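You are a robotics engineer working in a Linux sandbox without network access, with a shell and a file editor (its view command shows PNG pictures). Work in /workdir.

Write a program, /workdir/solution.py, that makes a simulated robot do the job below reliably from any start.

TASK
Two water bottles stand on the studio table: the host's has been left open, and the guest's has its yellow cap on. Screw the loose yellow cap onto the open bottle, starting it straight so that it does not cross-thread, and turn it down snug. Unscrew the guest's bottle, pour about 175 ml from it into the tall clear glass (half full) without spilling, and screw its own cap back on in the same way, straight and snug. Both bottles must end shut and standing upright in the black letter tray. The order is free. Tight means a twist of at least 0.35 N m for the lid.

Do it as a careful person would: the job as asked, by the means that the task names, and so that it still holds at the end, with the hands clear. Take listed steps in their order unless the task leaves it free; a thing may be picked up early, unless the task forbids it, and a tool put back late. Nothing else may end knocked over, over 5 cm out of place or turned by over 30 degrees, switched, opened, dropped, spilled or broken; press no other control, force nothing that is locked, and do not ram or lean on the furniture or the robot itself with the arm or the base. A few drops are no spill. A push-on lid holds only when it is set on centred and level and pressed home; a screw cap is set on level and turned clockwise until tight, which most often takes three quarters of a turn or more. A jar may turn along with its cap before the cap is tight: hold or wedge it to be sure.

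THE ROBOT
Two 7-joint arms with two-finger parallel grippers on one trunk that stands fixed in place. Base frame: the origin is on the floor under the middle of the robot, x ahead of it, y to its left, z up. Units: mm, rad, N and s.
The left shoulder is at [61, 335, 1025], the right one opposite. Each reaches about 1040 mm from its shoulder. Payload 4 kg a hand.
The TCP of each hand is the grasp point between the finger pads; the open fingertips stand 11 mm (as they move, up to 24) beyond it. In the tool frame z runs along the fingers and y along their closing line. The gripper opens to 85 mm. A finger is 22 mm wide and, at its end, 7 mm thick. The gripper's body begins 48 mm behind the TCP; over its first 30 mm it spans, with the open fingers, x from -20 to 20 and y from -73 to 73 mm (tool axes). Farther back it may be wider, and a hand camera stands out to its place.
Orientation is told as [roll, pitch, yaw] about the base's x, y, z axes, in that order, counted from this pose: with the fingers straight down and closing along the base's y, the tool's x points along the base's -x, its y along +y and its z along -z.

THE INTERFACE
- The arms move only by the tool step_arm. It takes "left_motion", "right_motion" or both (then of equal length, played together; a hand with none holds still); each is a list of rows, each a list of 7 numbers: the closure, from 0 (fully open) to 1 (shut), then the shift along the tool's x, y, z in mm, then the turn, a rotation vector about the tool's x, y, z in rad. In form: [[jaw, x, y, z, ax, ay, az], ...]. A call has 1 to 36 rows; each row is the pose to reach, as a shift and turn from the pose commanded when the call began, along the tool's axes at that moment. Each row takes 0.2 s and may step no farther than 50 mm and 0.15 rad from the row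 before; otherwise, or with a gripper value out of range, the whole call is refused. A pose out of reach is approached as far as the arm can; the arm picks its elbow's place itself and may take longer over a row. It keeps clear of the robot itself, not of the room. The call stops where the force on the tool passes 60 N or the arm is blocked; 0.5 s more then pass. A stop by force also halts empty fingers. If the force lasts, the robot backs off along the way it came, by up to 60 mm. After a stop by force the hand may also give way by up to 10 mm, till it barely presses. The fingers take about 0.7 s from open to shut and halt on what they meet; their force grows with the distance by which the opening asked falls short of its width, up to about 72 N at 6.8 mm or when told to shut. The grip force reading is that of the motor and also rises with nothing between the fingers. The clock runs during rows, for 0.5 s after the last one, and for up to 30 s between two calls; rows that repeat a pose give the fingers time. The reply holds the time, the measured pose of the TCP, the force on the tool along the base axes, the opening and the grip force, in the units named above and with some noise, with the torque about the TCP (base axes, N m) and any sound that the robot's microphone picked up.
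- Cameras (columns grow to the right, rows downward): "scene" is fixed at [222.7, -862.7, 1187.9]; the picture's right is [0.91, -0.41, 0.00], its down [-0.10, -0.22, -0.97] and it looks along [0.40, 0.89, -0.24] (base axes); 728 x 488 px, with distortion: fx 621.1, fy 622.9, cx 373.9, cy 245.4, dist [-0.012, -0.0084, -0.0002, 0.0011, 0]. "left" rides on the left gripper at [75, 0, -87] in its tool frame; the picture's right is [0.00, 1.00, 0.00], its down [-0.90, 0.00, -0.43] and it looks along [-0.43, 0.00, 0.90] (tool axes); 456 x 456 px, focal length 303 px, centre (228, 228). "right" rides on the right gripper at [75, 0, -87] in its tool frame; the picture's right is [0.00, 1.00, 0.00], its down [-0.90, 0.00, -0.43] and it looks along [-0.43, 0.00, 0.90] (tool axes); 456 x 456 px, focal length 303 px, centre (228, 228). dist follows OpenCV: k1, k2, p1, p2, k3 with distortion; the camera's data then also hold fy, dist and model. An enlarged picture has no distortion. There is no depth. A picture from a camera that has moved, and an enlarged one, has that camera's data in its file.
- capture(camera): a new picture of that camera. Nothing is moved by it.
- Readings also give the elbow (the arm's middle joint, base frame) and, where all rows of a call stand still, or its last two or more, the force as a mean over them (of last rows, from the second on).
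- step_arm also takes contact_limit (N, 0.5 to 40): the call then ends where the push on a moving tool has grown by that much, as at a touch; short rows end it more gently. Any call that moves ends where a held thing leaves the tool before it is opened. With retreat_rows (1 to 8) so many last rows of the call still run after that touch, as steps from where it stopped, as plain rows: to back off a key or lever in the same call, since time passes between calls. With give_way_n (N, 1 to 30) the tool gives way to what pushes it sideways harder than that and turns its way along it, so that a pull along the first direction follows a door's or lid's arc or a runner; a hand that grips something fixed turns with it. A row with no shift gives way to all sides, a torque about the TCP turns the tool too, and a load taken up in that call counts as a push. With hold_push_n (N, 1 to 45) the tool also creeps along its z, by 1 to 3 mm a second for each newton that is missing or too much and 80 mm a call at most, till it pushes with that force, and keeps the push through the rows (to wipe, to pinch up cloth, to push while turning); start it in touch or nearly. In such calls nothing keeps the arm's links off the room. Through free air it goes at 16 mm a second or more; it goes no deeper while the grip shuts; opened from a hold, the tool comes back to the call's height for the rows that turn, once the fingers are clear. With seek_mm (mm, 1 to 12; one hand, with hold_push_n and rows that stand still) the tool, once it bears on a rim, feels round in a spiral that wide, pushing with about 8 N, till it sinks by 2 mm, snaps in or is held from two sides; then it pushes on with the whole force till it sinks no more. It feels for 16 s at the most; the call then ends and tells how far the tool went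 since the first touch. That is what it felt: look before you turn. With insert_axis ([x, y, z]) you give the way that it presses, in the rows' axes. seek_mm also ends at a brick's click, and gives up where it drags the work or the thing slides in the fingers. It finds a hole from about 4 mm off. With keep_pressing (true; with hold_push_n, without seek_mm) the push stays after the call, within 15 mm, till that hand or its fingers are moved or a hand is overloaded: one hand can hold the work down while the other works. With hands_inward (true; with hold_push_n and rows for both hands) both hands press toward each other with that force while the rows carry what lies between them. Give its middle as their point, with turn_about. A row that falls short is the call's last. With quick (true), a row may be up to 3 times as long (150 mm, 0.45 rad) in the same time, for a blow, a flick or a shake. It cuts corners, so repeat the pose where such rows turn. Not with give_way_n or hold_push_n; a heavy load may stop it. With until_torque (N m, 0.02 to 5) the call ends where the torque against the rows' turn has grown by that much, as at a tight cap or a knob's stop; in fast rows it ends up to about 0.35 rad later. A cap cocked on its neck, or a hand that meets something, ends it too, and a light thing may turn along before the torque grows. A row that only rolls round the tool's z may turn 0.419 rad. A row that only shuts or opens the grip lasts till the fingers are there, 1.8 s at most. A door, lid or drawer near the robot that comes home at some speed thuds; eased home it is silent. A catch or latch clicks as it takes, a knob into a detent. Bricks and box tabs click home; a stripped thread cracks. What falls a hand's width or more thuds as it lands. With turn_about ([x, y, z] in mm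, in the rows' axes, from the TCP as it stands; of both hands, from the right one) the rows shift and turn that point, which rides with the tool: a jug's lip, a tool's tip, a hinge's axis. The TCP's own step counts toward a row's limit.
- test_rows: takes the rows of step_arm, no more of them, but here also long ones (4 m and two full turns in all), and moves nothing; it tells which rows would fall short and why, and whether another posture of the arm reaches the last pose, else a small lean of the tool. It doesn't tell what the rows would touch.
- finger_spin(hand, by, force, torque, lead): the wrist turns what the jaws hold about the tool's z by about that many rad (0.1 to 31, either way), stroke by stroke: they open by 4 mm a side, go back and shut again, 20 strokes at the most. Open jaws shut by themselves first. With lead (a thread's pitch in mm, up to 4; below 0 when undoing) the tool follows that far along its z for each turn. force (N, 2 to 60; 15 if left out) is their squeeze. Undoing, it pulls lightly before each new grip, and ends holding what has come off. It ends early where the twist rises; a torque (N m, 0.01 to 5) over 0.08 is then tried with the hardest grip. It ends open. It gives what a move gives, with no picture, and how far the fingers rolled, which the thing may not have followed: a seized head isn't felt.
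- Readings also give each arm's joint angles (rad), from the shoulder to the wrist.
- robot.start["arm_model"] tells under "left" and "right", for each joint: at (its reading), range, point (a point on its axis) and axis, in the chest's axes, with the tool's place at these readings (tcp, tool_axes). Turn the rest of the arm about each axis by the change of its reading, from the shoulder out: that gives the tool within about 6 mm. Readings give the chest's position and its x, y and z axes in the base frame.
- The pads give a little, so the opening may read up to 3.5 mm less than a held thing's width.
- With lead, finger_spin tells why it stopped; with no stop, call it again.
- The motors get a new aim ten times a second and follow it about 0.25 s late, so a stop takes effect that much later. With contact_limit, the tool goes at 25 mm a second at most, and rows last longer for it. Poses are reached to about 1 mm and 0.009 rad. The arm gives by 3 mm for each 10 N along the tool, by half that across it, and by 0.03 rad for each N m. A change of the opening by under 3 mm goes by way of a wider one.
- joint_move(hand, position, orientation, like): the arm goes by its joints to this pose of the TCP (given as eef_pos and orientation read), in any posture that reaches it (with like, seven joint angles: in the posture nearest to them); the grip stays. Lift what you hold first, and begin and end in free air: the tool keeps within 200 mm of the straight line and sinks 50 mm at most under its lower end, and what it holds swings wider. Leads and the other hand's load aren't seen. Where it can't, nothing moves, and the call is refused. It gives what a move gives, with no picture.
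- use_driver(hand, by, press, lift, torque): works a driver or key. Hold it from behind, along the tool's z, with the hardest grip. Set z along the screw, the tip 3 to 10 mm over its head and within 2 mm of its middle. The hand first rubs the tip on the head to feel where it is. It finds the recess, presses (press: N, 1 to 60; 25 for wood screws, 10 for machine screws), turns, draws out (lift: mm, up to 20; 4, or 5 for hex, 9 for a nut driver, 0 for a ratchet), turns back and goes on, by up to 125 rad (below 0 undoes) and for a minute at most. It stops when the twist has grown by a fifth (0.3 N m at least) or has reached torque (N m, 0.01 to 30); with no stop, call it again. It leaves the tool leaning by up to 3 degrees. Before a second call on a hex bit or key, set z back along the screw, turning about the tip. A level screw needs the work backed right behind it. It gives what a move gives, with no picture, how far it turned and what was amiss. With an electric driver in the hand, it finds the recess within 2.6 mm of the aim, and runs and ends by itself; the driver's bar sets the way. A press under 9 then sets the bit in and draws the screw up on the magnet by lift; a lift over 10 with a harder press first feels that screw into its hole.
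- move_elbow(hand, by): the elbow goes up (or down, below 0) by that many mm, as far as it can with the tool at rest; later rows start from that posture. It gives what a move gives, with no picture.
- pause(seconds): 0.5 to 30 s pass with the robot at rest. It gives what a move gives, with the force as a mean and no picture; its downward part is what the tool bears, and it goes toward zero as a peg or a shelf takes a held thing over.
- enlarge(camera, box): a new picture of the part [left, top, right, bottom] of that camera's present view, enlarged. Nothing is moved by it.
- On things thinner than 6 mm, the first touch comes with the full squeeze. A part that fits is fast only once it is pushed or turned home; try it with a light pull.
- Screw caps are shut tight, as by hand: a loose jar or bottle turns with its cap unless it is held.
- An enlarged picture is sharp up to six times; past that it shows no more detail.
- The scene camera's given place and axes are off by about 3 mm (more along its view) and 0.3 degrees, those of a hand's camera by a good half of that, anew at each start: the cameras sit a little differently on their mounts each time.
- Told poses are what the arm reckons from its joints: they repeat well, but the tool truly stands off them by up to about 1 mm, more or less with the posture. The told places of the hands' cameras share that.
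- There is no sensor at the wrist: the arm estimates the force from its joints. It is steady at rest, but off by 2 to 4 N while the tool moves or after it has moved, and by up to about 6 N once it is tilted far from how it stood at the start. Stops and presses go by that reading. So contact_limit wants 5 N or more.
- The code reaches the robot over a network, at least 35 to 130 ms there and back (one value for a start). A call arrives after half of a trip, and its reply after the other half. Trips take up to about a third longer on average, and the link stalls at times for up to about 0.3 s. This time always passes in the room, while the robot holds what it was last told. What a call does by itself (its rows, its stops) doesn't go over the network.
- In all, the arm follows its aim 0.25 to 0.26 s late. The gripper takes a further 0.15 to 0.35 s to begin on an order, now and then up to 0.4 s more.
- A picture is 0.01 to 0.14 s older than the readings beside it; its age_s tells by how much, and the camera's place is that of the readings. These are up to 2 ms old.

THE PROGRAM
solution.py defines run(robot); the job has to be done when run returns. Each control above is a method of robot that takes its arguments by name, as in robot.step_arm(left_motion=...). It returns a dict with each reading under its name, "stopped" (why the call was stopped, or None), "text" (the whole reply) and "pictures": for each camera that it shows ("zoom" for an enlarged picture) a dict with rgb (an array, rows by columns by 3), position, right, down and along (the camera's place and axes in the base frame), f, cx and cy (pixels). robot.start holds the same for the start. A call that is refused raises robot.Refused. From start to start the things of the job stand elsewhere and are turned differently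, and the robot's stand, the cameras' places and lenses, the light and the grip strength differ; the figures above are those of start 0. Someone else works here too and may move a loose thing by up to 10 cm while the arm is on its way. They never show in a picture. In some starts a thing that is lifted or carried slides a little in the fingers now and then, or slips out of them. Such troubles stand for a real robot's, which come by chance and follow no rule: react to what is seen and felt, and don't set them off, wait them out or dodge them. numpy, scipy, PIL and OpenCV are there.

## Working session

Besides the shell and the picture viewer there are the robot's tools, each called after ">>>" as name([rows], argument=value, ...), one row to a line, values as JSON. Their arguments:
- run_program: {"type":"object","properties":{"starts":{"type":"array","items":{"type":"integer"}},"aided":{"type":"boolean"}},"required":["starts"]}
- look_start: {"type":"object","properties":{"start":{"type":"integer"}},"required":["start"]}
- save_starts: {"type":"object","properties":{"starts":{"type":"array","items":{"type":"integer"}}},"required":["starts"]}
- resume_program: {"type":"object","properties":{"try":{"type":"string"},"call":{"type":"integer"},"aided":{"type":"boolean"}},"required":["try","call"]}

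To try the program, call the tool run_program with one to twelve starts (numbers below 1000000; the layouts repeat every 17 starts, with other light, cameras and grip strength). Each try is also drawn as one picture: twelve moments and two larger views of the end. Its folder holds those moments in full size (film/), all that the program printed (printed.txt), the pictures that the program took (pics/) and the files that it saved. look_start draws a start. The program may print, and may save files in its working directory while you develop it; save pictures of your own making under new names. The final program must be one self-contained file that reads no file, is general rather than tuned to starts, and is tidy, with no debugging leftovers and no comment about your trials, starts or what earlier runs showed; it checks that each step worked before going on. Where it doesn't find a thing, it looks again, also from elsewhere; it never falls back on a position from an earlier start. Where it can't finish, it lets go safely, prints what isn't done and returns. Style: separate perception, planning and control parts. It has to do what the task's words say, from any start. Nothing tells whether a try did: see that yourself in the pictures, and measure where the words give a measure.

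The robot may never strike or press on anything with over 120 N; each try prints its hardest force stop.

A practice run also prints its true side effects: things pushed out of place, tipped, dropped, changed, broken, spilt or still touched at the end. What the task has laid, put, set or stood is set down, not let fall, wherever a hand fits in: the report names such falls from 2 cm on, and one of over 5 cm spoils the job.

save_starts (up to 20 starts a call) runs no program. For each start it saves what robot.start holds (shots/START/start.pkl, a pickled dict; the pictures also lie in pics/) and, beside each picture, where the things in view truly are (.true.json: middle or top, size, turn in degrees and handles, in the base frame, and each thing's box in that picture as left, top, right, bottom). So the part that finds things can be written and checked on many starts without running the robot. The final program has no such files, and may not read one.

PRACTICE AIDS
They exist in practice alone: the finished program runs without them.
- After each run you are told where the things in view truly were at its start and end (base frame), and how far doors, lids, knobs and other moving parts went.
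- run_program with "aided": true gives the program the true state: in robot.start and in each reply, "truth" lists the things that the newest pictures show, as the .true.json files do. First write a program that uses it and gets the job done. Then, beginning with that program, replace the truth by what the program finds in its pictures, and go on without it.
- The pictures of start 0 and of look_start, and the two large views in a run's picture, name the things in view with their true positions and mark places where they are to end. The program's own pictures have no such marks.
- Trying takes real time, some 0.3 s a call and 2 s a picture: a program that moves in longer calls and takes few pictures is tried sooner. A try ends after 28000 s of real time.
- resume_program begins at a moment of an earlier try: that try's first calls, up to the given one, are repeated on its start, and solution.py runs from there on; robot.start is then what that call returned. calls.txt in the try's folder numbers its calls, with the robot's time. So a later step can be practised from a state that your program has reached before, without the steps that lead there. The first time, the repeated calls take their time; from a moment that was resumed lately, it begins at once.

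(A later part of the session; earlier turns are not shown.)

```bash
cd /workdir; cp solution.py old/solution_030.py; rm -rf old/src_030; cp -r src old/src_030; sed -n 520,1000p solution.py
```

```text
        view = self.close(foot + MOUTH_HEIGHT * UP, 64)
        return view is not None and yellow_on_top(view, foot)

    def measure_fallen_cap(self, place, least_support):
        """The exact spot under a cap that lies at about `place`, and its axis; or None."""
        view = self.close(place + CAP_HEIGHT / 2 * UP, 64)
        return view and fit_fallen_cap(view, place, least_support)

    def close_on_glass(self, foot):
        return self.close(foot + GLASS_HEIGHT / 2 * UP, 190)

    def glass_feet(self, places, reach, least_score):
        """Exact feet of what looks like the glass within `reach` of any of `places`, best first."""
        views = ((self.close_on_glass(place), place) for place in places)
        fits = [locate_glass(view, place, reach) for view, place in views if view]
        fits.sort(key=lambda fit: -fit[0])
        return [foot for score, foot in fits if score > least_score]


# ---------------------------------------------------------------- planning

SHOULDERS = {"left": np.array([61.0, 335.0, 1025.0]), "right": np.array([61.0, -335.0, 1025.0])}
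UPPER_ARM, FOREARM, HAND_LENGTH = 420.8, 314.3, 309.5
JOINT_LIMITS = np.array([3.05, 2.2, 3.05, 2.53, 3.05, 2.04, 3.05])

SAFE_HEIGHT = 1100.0
BODY_GRIP = 115.0       # TCP over the bottle's foot when the body is held
CAP_GRIP = 26.0         # TCP over the cap's lower edge when the cap is held
HOVER = 70.0            # how far above a grip from the top the hand looks
STAND_OFF = 75.0        # how far behind a grip from the side the hand looks
HOLD_PITCH = deg(12)
FINGERTIP = 24.0        # how far the nearly shut fingers reach beyond the TCP
LOW_CARRY = TABLE + 35
HIGH_CARRY = TABLE + TRAY_WALL + 22
POUR_CARRY = TABLE + GLASS_HEIGHT + 25
READY_TILT = deg(55)    # no water runs yet
MOST_TILT = deg(86)
ML_PER_MM = np.pi * GLASS_BORE ** 2 / 1000
POUR_LEVEL = GLASS_FLOOR + 175 / ML_PER_MM
# The tilt of a full bottle in degrees, and the level in the glass at which it stops running.
POUR_CURVE = np.array([(68, 13), (74, 25), (77, 35), (80, 51), (82, 64), (84, 81), (86, 100)])


def side_frame(yaw, pitch):
    """Tool axes with the fingers toward `yaw` and `pitch` below level, the camera on top."""
    along = np.cos(pitch) * heading(yaw) - np.sin(pitch) * UP
    across = heading(yaw - np.pi / 2)
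    return np.column_stack([np.cross(across, along), across, along])


def top_frame(yaw):
    return side_frame(yaw, np.pi / 2)


def upright(yaw):
    """Axes of an upright thing that share their y with a hand that heads toward `yaw`."""
    return turn(UP, yaw + np.pi)


def bearing(start, end):
    return float(np.arctan2(end[1] - start[1], end[0] - start[0]))


def wrap(angle):
    return (angle + np.pi) % (2 * np.pi) - np.pi


def posture(side, position, frame):
    """Joint angles that reach a pose with the elbow up."""
    arm = position - HAND_LENGTH * frame[:, 2] - SHOULDERS[side]
    swing = np.arctan2(arm[1], arm[0])
    bend = np.arccos(np.clip((arm @ arm - UPPER_ARM ** 2 - FOREARM ** 2)
                             / (2 * UPPER_ARM * FOREARM), -1, 1))
    lift = (np.arctan2(np.hypot(*arm[:2]), arm[2])
            - np.arctan2(FOREARM * np.sin(bend), UPPER_ARM + FOREARM * np.cos(bend)))
    wrist = (turn(UP, swing) @ turn([0, 1, 0], lift + bend)).T @ frame @ np.diag([-1, -1, 1])
    twist, flex = np.arctan2(wrist[1, 2], wrist[0, 2]), np.arccos(np.clip(wrist[2, 2], -1, 1))
    roll = np.arctan2(wrist[2, 1], -wrist[2, 0])
    if abs(twist) > np.pi / 2 or (side == "left" and frame[2, 2] > -0.4):
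        twist, flex, roll = wrap(twist + np.pi), -flex, wrap(roll + np.pi)
    sign = 1 if side == "left" else -1
    return np.array([-sign * swing, lift, 0, bend, sign * twist, flex, sign * roll])


def slack(side, poses):
    """The least room that any joint has left in any of the poses."""
    angles = np.array([posture(side, *pose) for pose in poses])
    return min((JOINT_LIMITS - np.abs(angles)).min(), angles[:, 3].min() - 0.2)


def room(points, radii, obstacles):
    """The least horizontal distance between some discs and the bottles or glass at `obstacles`."""
    if not len(obstacles):
        return np.inf
    apart = np.linalg.norm(np.asarray(points)[:, None, :2] - np.array(obstacles)[:, :2], axis=2)
    return float((apart.min(1) - radii).min()) - BOTTLE_RADIUS


def hand_room(grip, yaw, obstacles, stand_off=0.0):
    """Room round the left hand, wrist and forearm when they hold a bottle from the side."""
    back = np.arange(0, HAND_LENGTH + stand_off, 20)
    hand = grip - back[:, None] * heading(yaw)
    inward = heading(bearing(hand[-1], SHOULDERS["left"]))
    forearm = hand[-1] + np.array([[40], [80], [120]]) * inward
    radii = np.append(np.where(back < 100 + stand_off, 72, 52), [50, 45, 35])
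    return room(np.vstack([hand, forearm]), radii, obstacles)


def strain(joint_slack, free_room):
    """What a plan costs for coming near the joints' limits or other things; inf if it cannot go."""
    if joint_slack < 0.02 or free_room < 8:
        return np.inf
    return 4 * max(0, 1 - joint_slack / 0.3) ** 2 + 4 * max(0, 1 - free_room / 70) ** 2


def cheapest(options, what):
    cost, choice = min(options, key=lambda option: option[0], default=(np.inf, None))
    if cost == np.inf:
        raise Trouble(f"no way to {what}")
    return choice


def hold_poses(foot, yaw):
    """The left hand's poses above, before and round a bottle's body."""
    grip, frame = foot + BODY_GRIP * UP, side_frame(yaw, HOLD_PITCH)
    before = grip - STAND_OFF * heading(yaw) + 25 * UP
    return (at_height(before, SAFE_HEIGHT), frame), (before, frame), (grip, frame)


def hold_options(foot, obstacles):
    for yaw in deg(np.arange(-90, -19, 5)):
        poses = hold_poses(foot, yaw)
        level = (at_height(poses[1][0], 960), poses[1][1])
        cost = strain(slack("left", (*poses, level)), hand_room(foot, yaw, obstacles, STAND_OFF))
        yield cost + 0.3 * abs(yaw - bearing(SHOULDERS["left"], foot)), yaw


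def plan_hold(foot, obstacles):
    """The heading from which the left hand best holds a bottle."""
    return cheapest(hold_options(foot, obstacles), "hold the bottle")


def top_slack(side, foot, heights):
    frame = top_frame(bearing(SHOULDERS[side], foot))
    return slack(side, [(at_height(foot, z), frame) for z in heights])


def overhead(side, point, frame):
    """A pose at the safe height over a point; the hand leans outward if its reach asks for that."""
    axis = heading(bearing(SHOULDERS[side], point) - np.pi / 2)
    poses = [(at_height(point, SAFE_HEIGHT), turn(axis, lean) @ frame)
             for lean in deg([0, 10, 20, 30])]
    return next((pose for pose in poses if slack(side, [pose]) > 0.02), poses[0])


def cap_work_slack(foot):
    """The joints' room when the right hand works the cap of a bottle that stands at `foot`."""
    return top_slack("right", foot, (980, SAFE_HEIGHT))


def plan_spot(tray, wish, obstacles, lying):
    """A place in the tray, near `wish`, where both hands can work on a bottle; and the heading."""
    options = []
    for x, y in product(range(-50, 51, 25), range(-100, 101, 25)):
        foot = tray.place(x, y)
        cost = strain(cap_work_slack(foot), room([foot], 75, obstacles + lying))
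        if cost < np.inf:
            hold, yaw = min(hold_options(foot, obstacles))
            options.append((cost + hold + gap((x, y), wish) / 60, (foot, yaw)))
    return cheapest(options, "work on the bottle in the tray")


def trace(corners, step):
    """Evenly spaced points along a line with corners."""
    corners = np.array(corners, float)
    ends = np.append(0, np.cumsum(np.linalg.norm(np.diff(corners, axis=0), axis=1)))
    along = np.linspace(0, ends[-1], int(ends[-1] / step) + 2)
    return np.column_stack([np.interp(along, ends, column) for column in corners.T])


def route_options(start, goal, yaws, tray, obstacles, from_side):
    """Ways for a bottle's foot: the straight one first, then those with a corner."""
    far = max(start[0], goal[0]) + 10
    vias = product(np.arange(far, tray.centre[0] - 180, -30),
                   np.arange(min(start[1], goal[1]) - 30, max(start[1], goal[1]) + 60, 30))
    walls = tray.walls()
    for via in [[], *([at_height(point, TABLE)] for point in vias)]:
        corners = [at_height(point, TABLE) for point in (start, *via, goal)]
        points = trace(corners, 15)
        free, joints = room(points, BOTTLE_RADIUS, obstacles), 1.0
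        if from_side:
            stages = list(zip(points, np.linspace(*yaws, len(points))))[::4]
            free = min(free, *(hand_room(point, yaw, obstacles) for point, yaw in stages))
            joints = slack("left", [hold_poses(at_height(point, HIGH_CARRY), yaw)[2]
                                    for point, yaw in stages])
        low = room(points, 0, walls) > 22
        length = sum(gap(a, b) for a, b in zip(corners, corners[1:]))
        yield (strain(joints, free) + length / 100 + 2 * (not low),
               [at_height(point, LOW_CARRY if low else HIGH_CARRY) for point in corners])


def plan_route(start, goal, yaws, tray, obstacles, from_side):
    """Corners of the way of a bottle's foot: as low as it can be, and on the robot's side."""
    options = route_options(start, goal, yaws, tray, obstacles, from_side)
    return cheapest(options, "carry the bottle")


def plan_parking(start, yaw, tray, obstacles, cap):
    """A place in the tray where a held bottle is clear of a fallen cap; and the heading there."""
    options = []
    for x, y in product(range(-75, 76, 25), range(-125, 126, 25)):
        foot = tray.place(x, y)
        cost = strain(np.inf, min(room([foot], 45, obstacles), room([foot], 65, [cap])))
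        if cost < np.inf:
            hold, end = min(hold_options(foot, obstacles))
            way, _ = next(route_options(start, foot, (yaw, end), tray, obstacles, True))
            options.append((cost + hold + way, (foot, end)))
    return cheapest(options, "get the bottle out of the way")


def cap_pick_options(side, foot, tray, obstacles):
    ahead = bearing(SHOULDERS[side], foot)
    body = np.array([[0, 0, 0], [75, 0, 0], [-30, 0, 0], [0, 40, 0], [0, -40, 0]])
    fingers = np.array([[0, y, 0] for y in (-36, -18, 0, 18, 36)])
    for yaw in ahead + deg(np.arange(-150, 151, 15)):
        frame = turn(UP, yaw).T
        free = min(room(foot + body @ frame, np.array([46, 32, 32, 25, 25]), obstacles),
                   room(foot + fingers @ frame, 12 - BOTTLE_RADIUS, tray.border()))
        yield strain(np.inf, free + 6) + 0.2 * abs(yaw - ahead), yaw


def plan_cap_pick(side, foot, tray, obstacles):
    """The heading at which a hand has most room round a cap that lies at `foot`."""
    return cheapest(cap_pick_options(side, foot, tray, obstacles), "reach the cap")


def plan_handover(tray, obstacles):
    """A place in the tray where the left hand can lay a cap for the right; and its heading."""
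    options = []
    for x, y in product(range(-75, 76, 25), range(-125, 126, 25)):
        place = tray.place(x, y)
        joints = min(top_slack(side, place, [SAFE_HEIGHT]) for side in SHOULDERS)
        cost, yaw = min(cap_pick_options("left", place, tray, obstacles))
        options.append((cost + strain(joints, np.inf), (place, yaw)))
    return cheapest(options, "pass the cap to the right hand")


def plan_topple(foot, axis, tray, obstacles):
    """The way in which shut fingers push a cap over that stands on its edge."""
    def free(point):
        return min(room([point], 40, obstacles), room([point], 8 - BOTTLE_RADIUS, tray.border()))

    options = [(strain(np.inf, free(foot - 26 * way)), way) for way in (axis, -axis)]
    return cheapest(options, "topple the cap")


def quarter_turn(centre, yaw, ends_flat):
    """Poses that roll a cap by a quarter turn round its `centre`, fingertips clear of the table."""
    held = np.array([-6.5 if ends_flat else 5.5, 0.0, FINGERTIP - 2.5])
    frames = [side_frame(yaw, pitch) for pitch in deg(np.linspace(125, 35, 16))]
    return [(centre - frame @ held, frame) for frame in frames]


def plan_turn_over(near, tray, obstacles):
    """The place and heading at which the right hand has most room to turn a cap over."""
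    options = []
    for x, y, yaw in product((0, 25, 50), (0, -25, -50), deg(np.arange(70, 121, 10))):
        place = near + [x, y, 0]
        low = place + np.array([[-80], [0], [60], [120]]) * heading(yaw)
        free = min(room(low, 50, obstacles), room(low, 25 - BOTTLE_RADIUS, tray.walls()))
        cost = strain(slack("right", quarter_turn(place, yaw, True)), free)
        options.append((cost + gap(place, near) / 50, (place, yaw)))
    return cheapest(options, "turn the cap over")


def pour_pose(load, glass, yaw, tilt):
    """The hand's pose that tilts its bottle over the glass with the lip as low as is safe."""
    forward = heading(yaw + np.pi / 2)
    profile = trace([(MOUTH_RADIUS, MOUTH_HEIGHT), (14, 211), (17, 196), (14, 188),
                     (BOTTLE_RADIUS, 128), (BOTTLE_RADIUS, 0)], 2)
    out, up = (profile - profile[0]).T
    angle = max(tilt, READY_TILT)
    ahead = 3 + out * np.cos(angle) + up * np.sin(angle)
    drop = out * np.sin(angle) - up * np.cos(angle)
    near_rim = np.minimum(ahead + GLASS_RADIUS + 7, 0) * 4
    lip_z = max((drop + near_rim).max() + TABLE + GLASS_HEIGHT + 9, drop.max() + HIGH_CARRY - 5)
    lip = load.foot + load.axes @ [0, -MOUTH_RADIUS, MOUTH_HEIGHT]

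    def frame(angle):
        return turn(heading(yaw), -angle) @ upright(yaw) @ load.axes.T

    position = at_height(glass + 3 * forward, lip_z) - frame(angle) @ lip
    early = max(0.0, 1 - tilt / READY_TILT)
    position[2] += early * (POUR_CARRY - (frame(0) @ load.foot)[2] - position[2])
    return position, frame(tilt)


def flight_options(start, goal, obstacles):
    """Ways between two (foot, heading) stages for a bottle that is held high from the side."""
    for share, turned, out in product((0.5, 0.0, 1.0), (0.5, 0.0, 1.0), (0, 30, 60)):
        via = (start[0] + share * (goal[0] - start[0]) + [out, 0, 0],
               start[1] + turned * (goal[1] - start[1]))
        stages = [(a[0] + k * (b[0] - a[0]), a[1] + k * (b[1] - a[1]))
                  for a, b in ((start, via), (via, goal)) for k in (0.2, 0.4, 0.6, 0.8, 1.0)]
        joints = slack("left", [hold_poses(*stage)[2] for stage in stages[:-1]])
        free = room([foot for foot, _ in stages], BOTTLE_RADIUS, obstacles)
        yield strain(joints, free) + out / 60 + abs(share - turned), (via, goal)


def plan_flight(start, goal, obstacles):
    return cheapest(flight_options(start, goal, obstacles), "carry the bottle across")


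def plan_pour(load, glass, start, obstacles):
    """The stages that bring a bottle beside the glass; the last has the heading for the pour."""
    options = []
    for yaw in deg(np.arange(-115, -24, 5)):
        poses = [pour_pose(load, glass, yaw, tilt) for tilt in np.linspace(0, MOST_TILT, 7)]
        position, frame = poses[0]
        body = glass - np.array([[60], [120], [180]]) * heading(yaw + np.pi / 2)
        free = min(room(body, BOTTLE_RADIUS, obstacles), hand_room(position, yaw, obstacles))
        cost = strain(slack("left", poses), free) + abs(yaw - deg(-65))
        if cost < np.inf:
            ways = flight_options(start, (position + frame @ load.foot, yaw), obstacles)
            options += [(cost + way, stages) for way, stages in ways]
    return cheapest(options, "pour")


def tilt_for(level):
    return deg(np.interp(level, *POUR_CURVE.T[::-1]))


def level_at(tilt):
    return np.interp(np.degrees(tilt), *POUR_CURVE.T)


def aim(position, target, above_axis=0.0):
    """A pose from which the hand's camera shows a target, that angle above its picture's middle."""
    yaw, pitch = bearing(position, target), 0.0
    for _ in range(3):
        eye = position + side_frame(yaw, pitch) @ CAMERA_PLACE
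        pitch = np.arctan2(eye[2] - target[2], gap(eye, target)) - CAMERA_DIP + above_axis
    return position, side_frame(yaw, pitch)


def glass_look_poses(glass):
    """Where the left hand looks at the glass at a slant, and where it looks down into it."""
    rim, over = glass + GLASS_HEIGHT * UP, at_height(glass, SAFE_HEIGHT + 20)
    slanted = [aim(over - 230 * heading(yaw), rim, deg(18)) for yaw in deg([0, 30, -30, 60, -60])]
    return (max(slanted, key=lambda pose: min(slack("left", [pose]), 0.3)),
            aim(over - 70 * heading(0), rim))


def glass_watch_pose(glass, spot, tray):
    """Where the right hand watches the glass, past the cap that it holds and clear of the left."""
    x = min(glass[0] + 60, tray.centre[0] + 70)
    return aim(np.array([x, spot[1] - 210, SAFE_HEIGHT]), glass + GLASS_HEIGHT / 2 * UP, deg(14))


def lookouts(side):
    """Poses from which a hand's camera sees its half of the table; the later ones are spares."""
    sign = 1 if side == "left" else -1
    places = [(370, 130, -10, 55), (370, 420, 0, 55), (330, 280, 0, 45), (400, 620, 5, 55),
              (480, 400, 0, 65), (480, 130, -10, 65)]
    return [(np.array([x, sign * y, 1190.0]), side_frame(sign * deg(yaw), deg(pitch)))
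            for x, y, yaw, pitch in places]


def rest_pose(side, tray):
    """A pose out of the other hand's way; the right hand has the tray in view from there."""
    if side == "left":
        return np.array([330.0, 520.0, 1230.0]), side_frame(0, deg(55))
    return aim(np.array([320.0, -300.0, 1290.0]), tray.centre, deg(17))


# ---------------------------------------------------------------- control

OPEN, ROUND_BODY, ROUND_CAP, LOOSE_ON_CAP, SHUT = 0.0, 0.1, 0.42, 0.53, 0.97
ON_BODY, ON_CAP, HARD_ON_CAP = 0.39, 0.71, 0.73
BODY_WIDTHS, CAP_WIDTHS = (54.5, 66.0), (28.5, 33.0)
LEAST_GRIP = 8.0        # N: with less, nothing is held
BETWEEN_PADS = np.array([1, 0, 1])     # the tool's axes along which a held thing can slide
MOST_LEAN = deg(10)
REFERENCE = np.diag([-1.0, 1.0, -1.0])


@dataclass(eq=False)
class Thing:
    """A cap or a bottle, known by its yellow part, and where it last stood."""
    name: str
    shape: tuple
    foot: np.ndarray = None
    lost: bool = False          # it may have fallen since it was last gripped
    axis: np.ndarray = None     # how it lies, if it is a cap that has fallen


@dataclass
class Load:
    """How a held thing sits in the hand, in the tool's axes."""
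    thing: Thing
    by_body: bool
    yaw: float                  # the hand's heading when it gripped
    foot: np.ndarray
    axes: np.ndarray
    misfit: np.ndarray = 0.0    # how far its yellow part looks off when it is in its place
    slid: np.ndarray = 0.0
    lean: float = 0.0

    @property
    def shape(self):
        return OPEN_NECK if self.by_body else self.thing.shape

    def has_slid(self, distance):
        return np.linalg.norm(self.slid) > distance

    def follow(self, shift):
        """Take in a shift of the yellow part: a body slides lengthwise and swings in the grip."""
        self.slid = self.slid + shift
        if not self.by_body:
            self.foot = self.foot + shift
            return
        across, _, along = shift @ self.axes
        lever = shape_middle(OPEN_NECK) - BODY_GRIP
        lean = np.clip(self.lean + across / lever, -MOST_LEAN, MOST_LEAN)
        swing = turn(self.axes[:, 1], lean - self.lean)
        self.foot = swing @ (self.foot + along * self.axes[:, 2])
        self.axes, self.lean = swing @ self.axes, lean


def ease(rows):
    """Shares of a way that starts and ends slowly and is nowhere faster than one of `rows` rows."""
    count = int(rows * np.pi / 2) + 1
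    return (1 - np.cos(np.pi * np.arange(1, count + 1) / count)) / 2


class Hand:
    """One arm with its gripper and camera."""

    def __init__(self, robot, side, readings):
        self.robot, self.side, self.readings = robot, side, readings
        self.jaw = OPEN
        self.load = None
        self.at_rest = False
        self.eye = Eye(robot, self)

    def read(self, name):
        return np.array(self.readings[f"{self.side}_{name}"], float)

    @property
    def position(self):
        return self.read("eef_pos")

    @property
    def frame(self):
        return Rotation.from_euler("xyz", self.read("orientation")).as_matrix() @ REFERENCE

    @property
    def yaw(self):
        return wrap(bearing((0, 0), self.frame[:, 1]) + np.pi / 2)

    @property
    def sideways(self):
        return self.frame[2, 2] > -0.5

    # Moving

    def call(self, control, **arguments):
        """Use a control of the robot; returns why it stopped early, or None."""
        reply = getattr(self.robot, control)(**arguments)
        self.readings.update(reply)
        self.at_rest = control == "pause"
        if self.load and self.read("grip_force") < LEAST_GRIP:
            self.confirm_loss()
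        return reply["stopped"]

    def confirm_loss(self):
        """Read a slack grip once more before the held thing is given up."""
        self.readings.update(self.robot.pause(seconds=0.5))
        if self.read("grip_force") < LEAST_GRIP:
            thing = self.load.thing
            thing.foot, thing.lost, self.load = at_height(self.load_foot, TABLE), True, None
```

```bash
cd /workdir; sed -n 1000,1460p solution.py
```

```text
            thing.foot, thing.lost, self.load = at_height(self.load_foot, TABLE), True, None
            raise Trouble(f"the {thing.name} slipped out of the {self.side} hand")

    def pause(self, seconds):
        self.call("pause", seconds=seconds)

    def settle(self):
        if not self.at_rest:
            self.pause(0.5)

    def play(self, poses, **options):
        """Pass through poses, one to a row; returns why the hand stopped early, or None."""
        position, frame = self.position, self.frame
        for first in range(0, len(poses), 36):
            rows, spin = [], np.zeros(3)
            for target, axes in poses[first:first + 36]:
                short = Rotation.from_matrix(frame.T @ axes).as_rotvec()
                long = short - 2 * np.pi * short / max(np.linalg.norm(short), 1e-9)
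                spin = min(short, long, key=lambda way: np.linalg.norm(way - spin))
                rows.append([self.jaw, *(frame.T @ (target - position)).tolist(), *spin.tolist()])
            stopped = self.call("step_arm", **{f"{self.side}_motion": rows}, **options)
            if stopped:
                return stopped
            position, frame = target, axes
        return None

    def check_arrival(self, position, stopped):
        if stopped or np.linalg.norm(self.position - position) > 8:
            raise Trouble(f"the {self.side} hand did not get through: {stopped or 'out of reach'}")

    def follow(self, poses):
        """Pass through poses, which has to bring the hand to the last one."""
        self.check_arrival(poses[-1][0], self.play(poses))

    def line(self, position, frame, step, eased=True):
        """Poses on the straight way to a pose."""
        start, axes = self.position, self.frame
        spin = Rotation.from_matrix(axes.T @ frame).as_rotvec()
        rows = max(np.linalg.norm(position - start) / step, np.linalg.norm(spin) / 0.14)
        shares = ease(rows) if eased else np.linspace(0, 1, int(rows) + 2)[1:]
        return [(start + share * (position - start), axes @ turn(spin, share)) for share in shares]

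    def go(self, position, frame=None):
        frame = self.frame if frame is None else frame
        self.follow(self.line(position, frame, 25 if self.load else 45))

    def go_exactly(self, position, frame):
        for _ in range(3):
            self.go(position, frame)
            if gap(self.position, position) < 0.4:
                return

    def try_swing(self, position, frame):
        angles = Rotation.from_matrix(frame @ REFERENCE).as_euler("xyz")
        try:
            stopped = self.call("joint_move", hand=self.side, position=position.tolist(),
                                orientation=angles.tolist(),
                                like=posture(self.side, position, frame).tolist())
        except self.robot.Refused:
            return False
        self.check_arrival(position, stopped)
        return True

    def swing(self, position, frame):
        """Go to a pose high above the table, if possible by the joints and with the elbow up."""
        if self.try_swing(position, frame):
            return
        between = at_height((self.position + position) / 2, SAFE_HEIGHT + 40)
        plain = side_frame(bearing(SHOULDERS[self.side], between), deg(75))
        if not (self.try_swing(between, plain) and self.try_swing(position, frame)):
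            self.go(position, frame)

    def feel(self, position, frame=None, step=1.5, limit=6):
        """Move gently toward a pose; returns whether the hand met something on the way."""
        frame = self.frame if frame is None else frame
        return bool(self.play(self.line(position, frame, step, eased=False), contact_limit=limit))

    def creep(self, position, frame):
        """Move to a pose beside or round a thing, where nothing should be met."""
        if self.feel(position, frame, 5, 9) and self.feel(position, frame, 2, 9):
            raise Trouble(f"the {self.side} hand met something on its way in")

    def roll_poses(self, angle, step, rise=0.0):
        """Poses that turn the hand anticlockwise, seen from above, about what it holds."""
        position, frame = self.position, self.frame
        pivot = self.load_foot if self.load else position
        turns = np.linspace(0, angle, int(abs(angle) / step) + 2)[1:]
        return [(pivot + turn(UP, a) @ (position - pivot) + rise * a * UP, turn(UP, a) @ frame)
                for a in turns]

    def withdraw(self):
        """Rise clear of everything, first opening and backing off if nothing is held."""
        if not self.load and self.sideways and self.position[2] < SAFE_HEIGHT - 20:
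            self.release(OPEN)
            self.go(self.position - STAND_OFF * heading(self.yaw))
        elif not self.load and self.jaw > LOOSE_ON_CAP:
            self.release(LOOSE_ON_CAP)
        if self.position[2] < SAFE_HEIGHT - 5:
            straight = at_height(self.position, SAFE_HEIGHT), self.frame
            self.go(*(straight if self.sideways else overhead(self.side, *straight)))

    # Gripping

    def set_jaw(self, jaw):
        if jaw != self.jaw:
            self.jaw = jaw
            self.play([(self.position, self.frame)])

    def release(self, jaw):
        self.load = None
        self.set_jaw(jaw)

    def take(self, thing, jaw):
        """Grip a thing that stands upright between the fingers."""
        self.set_jaw(jaw)
        self.pause(0.5)
        width, (least, most) = self.read("grip_width"), BODY_WIDTHS if self.sideways else CAP_WIDTHS
        if not least < width < most or self.read("grip_force") < 12:
            raise Trouble(f"the {self.side} hand did not get hold of the {thing.name}")
        foot, thing.lost = self.frame.T @ (thing.foot - self.position) * BETWEEN_PADS, False
        self.load = Load(thing, self.sideways, self.yaw, foot, self.frame.T @ upright(self.yaw))

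    @property
    def load_foot(self):
        return self.position + self.frame @ self.load.foot

    @property
    def load_axis(self):
        return self.frame @ self.load.axes[:, 2]

    def sight_load(self):
        """How far the held thing's yellow part looks off its known place; a bottle's body gives."""
        load, width = self.load, self.read("grip_width")
        squash = min(1.0, width / (2 * BOTTLE_RADIUS - 1)) if load.by_body else 1.0
        known = load.foot + load.misfit
        view = self.eye.close_in_hand(known + shape_middle(load.shape) * load.axes[:, 2], 64)
        seen = view and fit_held(view, load.shape, known, load.axes * [1, squash, 1])
        if seen is None:
            load.thing.lost = True
            raise Trouble(f"the {load.thing.name} is not to be seen in the {self.side} hand")
        return seen - known

    def learn_load(self):
        """See where a cap sits in the fingers, or how a bottle looks before it is lifted."""
        load, shift = self.load, self.sight_load()
        real = shift * BETWEEN_PADS * (load.shape is CAP)
        load.foot, load.misfit = load.foot + real, shift - real

    def check_load(self):
        """Look at the held thing and note how it has slid; returns whether it has."""
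        load = self.load
        shift = self.sight_load() * BETWEEN_PADS
        doubt = 0.7 if load.shape is CAP else (3.0, 3.0, 6.0 if load.by_body else 3.0)
        if np.linalg.norm(shift / doubt) < 1:
            return False
        print(f"The {load.thing.name} has slid by {np.linalg.norm(shift):.1f} mm.")
        load.follow(shift)
        return True

    # Carrying

    def pose_for(self, foot, yaw):
        """The pose that puts the held thing upright with its foot at `foot`."""
        frame = upright(yaw) @ self.load.axes.T
        return foot - frame @ self.load.foot, frame

    def carry(self, corners, yaw=None):
        """Take the held thing's foot along a line with corners, turning to `yaw` on the way."""
        points, start = trace([self.load_foot, *corners], 1), self.yaw
        change = 0.0 if yaw is None else wrap(yaw - start)
        if self.load_axis[2] < np.cos(deg(2)):
            self.go(*self.pose_for(points[0], start))
        self.follow([self.pose_for(points[round(share * (len(points) - 1))], start + share * change)
                     for share in ease(max(len(points) / 22, abs(change) / 0.1))])

    def fly(self, stages):
        for foot, yaw in stages:
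            self.carry([foot], yaw)

    def set_down(self, foot):
        """Lower the held thing until it stands at `foot`."""
        self.carry([foot + 25 * UP])
        self.check_load()
        self.carry([foot + 7 * UP])
        for _ in range(3):
            touched = self.feel(*self.pose_for(foot - 9 * UP, self.yaw))
            if touched and self.load_foot[2] < foot[2] + 5:
                self.load.thing.foot = at_height(self.load_foot, foot[2])
                return
        raise Trouble(f"the {self.load.thing.name} did not come to stand")

    def feel_down(self, floor):
        """Lower the held thing by touch alone, however it may hang, and let go of it."""
        goal = self.position + (floor - 9 - self.load_foot[2]) * UP
        if self.feel(goal, step=3):
            self.feel(goal, step=1)
        if self.load_foot[2] > floor + 45:
            raise Trouble(f"something is in the way of the {self.load.thing.name}")
        self.load.thing.foot = at_height(self.load_foot, floor)
        self.release(OPEN if self.sideways else ROUND_CAP)

    # Loose caps

    def grip_cap(self, cap):
        """Grip a cap that lies flat close under the open fingers."""
        self.creep(cap.foot + CAP_GRIP * UP, top_frame(self.yaw))
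        self.take(cap, ON_CAP)

    def comes_free(self):
        """Raise the held cap a little; returns whether nothing has held it back."""
        return not self.feel(self.position + 14 * UP, limit=8)

    def raise_cap(self):
        if not self.comes_free():
            self.release(ROUND_CAP)
            raise Trouble(f"the cap in the {self.side} hand is caught on something")

    def lay_cap(self, place, yaw):
        """Lay the held cap down; the fingers stay round it."""
        self.withdraw()
        self.swing(at_height(place, SAFE_HEIGHT), top_frame(yaw))
        self.carry([place + 25 * UP])
        self.feel_down(place[2])

    def move_cap(self, cap, place, yaw):
        self.grip_cap(cap)
        cap.lost = True
        self.raise_cap()
        self.lay_cap(place, yaw)

    def topple(self, cap, way):
        """Push a cap over that stands on its edge close under the fingers."""
        height = (FINGERTIP + CAP_RADIUS + 7) * UP
        self.set_jaw(SHUT)
        self.go(cap.foot - 26 * way + height + 20 * UP)
        self.creep(cap.foot - 26 * way + height, self.frame)
        self.feel(cap.foot + 3 * way + height, step=2)
        self.go(self.position + 30 * UP)
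        cap.foot = cap.foot + 20 * way

    def roll_over(self, place):
        """Turn a cap over that lies between the open fingers: onto its edge, then flat again."""
        yaw = self.yaw
        for start, end in ((CAP_HEIGHT / 2, CAP_RADIUS), (CAP_RADIUS, CAP_HEIGHT / 2)):
            lying, raised, pressed = (quarter_turn(place + height * UP, yaw, end < start)
                                      for height in (start, 32, end - 7))
            self.go(lying[0][0] + 4 * UP, lying[0][1])
            self.creep(*lying[0])
            self.set_jaw(ON_CAP)
            self.go(*raised[0])
            self.follow(raised[1:])
            if not self.feel(*pressed[-1]):
                raise Trouble("the cap did not come down on the table")
            self.set_jaw(LOOSE_ON_CAP)
            self.follow(quarter_turn(place + (end + 5) * UP, yaw, end < start)[:5:-1])


SURVEY_AREA = ((250.0, -650.0), (880.0, 720.0))
THREAD_LEAD = 4.0 / (2 * np.pi)
HALF_ROLL = 2.6     # how far the right wrist rolls to either side
SNUG, TIGHT_ENOUGH = 0.56, 0.42     # N m: the twist aimed at, and the least that is accepted
CLEAR_GLASS, FAINT_GLASS = 0.45, 0.3    # least scores; it is faint with water in it, or half hidden
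ATTEMPTS = 10


class Job:
    """What is known of the table, and the steps of the job."""

    def __init__(self, robot):
        readings = dict(robot.start)
        self.mishaps = (Trouble, robot.Refused)
        self.left, self.right = (Hand(robot, side, readings) for side in ("left", "right"))
        self.host = Thing("host's bottle", OPEN_NECK)
        self.guest = Thing("guest's bottle", SHUT_NECK)
        self.caps = {self.host: Thing("host's cap", CAP), self.guest: Thing("guest's cap", CAP)}
        self.tray = self.glass = self.glass_from_afar = self.cap_place = None
        self.glass_score = CLEAR_GLASS
        self.served = self.calibrated = False
        self.snug = {self.guest}

    # Finding things

    def floor_at(self, point):
        return TRAY_FLOOR if self.tray and self.tray.contains(point) else TABLE

    def obstacles(self, *apart_from):
        standing = [b.foot for b in (self.host, self.guest) if b not in apart_from]
        return [foot for foot in (*standing, self.glass) if foot is not None]

    def in_tray(self, bottle):
        return self.tray.contains(bottle.foot, BOTTLE_RADIUS + 5)

    def is_workable(self, bottle):
        return self.in_tray(bottle) and cap_work_slack(bottle.foot) > 0

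    def rest(self, hand):
        pose = rest_pose(hand.side, self.tray)
        if np.linalg.norm(hand.position - pose[0]) > 10:
            hand.withdraw()
            hand.swing(*pose)

    def measure(self, hand, thing, place, is_new=False):
        """Note a thing's exact place if a hand sees it at about `place`; returns whether so."""
        place = at_height(place, self.floor_at(place))
        if thing.shape is CAP and thing.lost:
            # In the black tray nothing else is yellow, so a part of the outline will do there.
            least_support = 0.4 if self.tray.contains(place) else 0.7
            foot, thing.axis = hand.eye.measure_fallen_cap(place, least_support) or (None, None)
        else:
            foot = hand.eye.measure(thing.shape, place, check_top=is_new)
        if foot is not None:
            thing.foot = at_height(foot, self.floor_at(foot))
        return foot is not None

    def spot(self, hand, thing, view=None):
        """Whether a hand sees a thing from where it is; it looks at the last place first."""
        if thing.foot is not None and self.measure(hand, thing, thing.foot):
            return True
        others = [b.foot for b in (self.host, self.guest) if b is not thing and b.foot is not None]
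        places = yellow_candidates(view or hand.eye.wide(), thing.shape, others)
        if thing.foot is not None:
            places.sort(key=lambda place: gap(place, thing.foot))
        return any(self.measure(hand, thing, place, is_new=True) for place in places[:3])

    def look_round(self, thing):
        """Take both hands from lookout to lookout until one of them sees a thing."""
        self.put_back()
        hands = (self.left, self.right) if thing.foot[1] > 0 else (self.right, self.left)
        for hand in hands:
            self.rest(hand)
        for hand in hands:
            for pose in lookouts(hand.side):
                hand.swing(*pose)
                if self.spot(hand, thing):
                    self.rest(hand)
                    return
            self.rest(hand)
        raise Trouble(f"the {thing.name} is nowhere to be seen")

    def home_in(self, hand, thing, pose_over):
        """Bring a hand over a thing until a look from there finds it where it was expected."""
        for _ in range(5):
            expected = thing.foot
            hand.swing(*pose_over(expected))
            if not self.spot(hand, thing):
                self.look_round(thing)
            elif gap(thing.foot, expected) < 12:
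                return
            print(f"The {thing.name} is {gap(thing.foot, expected):.0f} mm from where it was.")
        raise Trouble(f"the {thing.name} does not stay in its place")

    def survey(self):
        """Find the bottles, the loose cap, the tray and the glass."""
        things, views = (self.host, self.guest, self.caps[self.host]), []
        for index in range(len(lookouts("left"))):
            for hand in (self.left, self.right):
                (hand.go if index else hand.swing)(*lookouts(hand.side)[index])
                views.append(hand.eye.wide())
                for thing in things:
                    if thing.foot is None:
                        self.spot(hand, thing, views[-1])
            if index == 0:
                continue
            if self.tray is None:
                self.tray = locate_tray(views, *SURVEY_AREA, deg(np.arange(-45, 45.1, 1.5)))
            found = self.tray and all(thing.foot is not None for thing in things)
            if found and self.pick_glass(views):
                self.cap_place = self.caps[self.host].foot
                return
        raise Trouble("not everything that the job needs is in sight")

    def look_at_glass(self, place, poses):
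        """Let the empty left hand look at what may be the glass; returns whether it is."""
        for position, frame in poses:
            if position[1] < 100:
                self.rest(self.right)
            self.left.swing(position, frame)
            feet = self.left.eye.glass_feet([place], 25, self.glass_score)
            if not feet:
                return False
        self.glass = feet[0]
        return True

    def pick_glass(self, views):
        """Look closely at what is most like the glass in some views; returns whether it is found.

        It has to show at a slant too, because from straight above a mug draws the same circles.
        """
        bottles = [self.host.foot, self.guest.foot]
        places = [foot for _, foot in glass_candidates(views, *SURVEY_AREA, 1.5)
                  if room([foot], 0, bottles) > 20 and not self.tray.contains(foot)
                  and slack("left", glass_look_poses(foot)) > 0.05]
        feet = self.left.eye.glass_feet(places[:15], 12, FAINT_GLASS)
        return any(self.look_at_glass(foot, glass_look_poses(foot)) for foot in feet[:3])

    def find_glass(self):
        """Make sure of the glass's place with the empty left hand."""
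        if self.look_at_glass(self.glass, glass_look_poses(self.glass)[1:]):
            return
        views = []
        for pose in lookouts("left"):
            self.left.swing(*pose)
            views.append(self.left.eye.wide())
            if len(views) > 1 and self.pick_glass(views):
                return
        raise Trouble("the glass is nowhere to be seen")

    def check_tray(self):
        """Let the resting right hand look at the tray again; returns whether it has been moved."""
        old = self.tray
        tray = locate_tray([self.right.eye.wide()], old.centre[:2] - 350, old.centre[:2] + 350,
                           old.yaw + deg(np.arange(-30, 30.1, 1.5)))
        if tray and (gap(tray.centre, old.centre) > 12 or abs(tray.yaw - old.yaw) > deg(4)):
            print("The tray has been moved.")
            self.tray = tray
        return self.tray is not old

    # Holding and carrying bottles

    def hold(self, bottle):
        """Grip a standing bottle's body with the left hand."""
        hand = self.left
        hand.release(OPEN)
        self.home_in(hand, bottle,
                     lambda foot: hold_poses(foot, plan_hold(foot, self.obstacles(bottle)))[0])
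        hand.go(*hold_poses(bottle.foot, hand.yaw)[1])
        self.close_on(bottle)

    def close_on(self, bottle):
        """Centre the open left hand on the bottle that stands before or in it, and grip."""
        hand = self.left
        if not self.measure(hand, bottle, bottle.foot):
            raise Trouble(f"the {bottle.name} is not in front of the left hand")
        hand.creep(*hold_poses(bottle.foot, hand.yaw)[2])
        hand.take(bottle, ON_BODY)
        hand.learn_load()

    def regrip(self, bottle):
        """Let a bottle that has just been set down find its own upright, and hold it again."""
        self.left.release(ROUND_BODY)
        self.left.pause(0.7)
        self.close_on(bottle)

    def hold_by_cap(self, bottle):
        """Grip a shut bottle's cap from above with the left hand."""
        hand, height = self.left, CAP_SEAT + CAP_GRIP - 2
        hand.release(ROUND_CAP)
        self.home_in(hand, bottle, lambda foot: (at_height(foot, SAFE_HEIGHT - 20), top_frame(0)))
        hand.go(bottle.foot + (height + 35) * UP, top_frame(0))
        if not self.measure(hand, bottle, bottle.foot):
            raise Trouble(f"the {bottle.name} is not under the left hand")
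        hand.creep(bottle.foot + height * UP, top_frame(0))
        hand.take(bottle, HARD_ON_CAP)
        hand.learn_load()

    def lift(self, bottle):
        """Raise the held bottle a little and see that it has come along."""
        hand = self.left
        hand.carry([at_height(hand.load_foot, LOW_CARRY)])
        hand.check_load()
        if hand.load.has_slid(14 if hand.load.by_body else 6):
```

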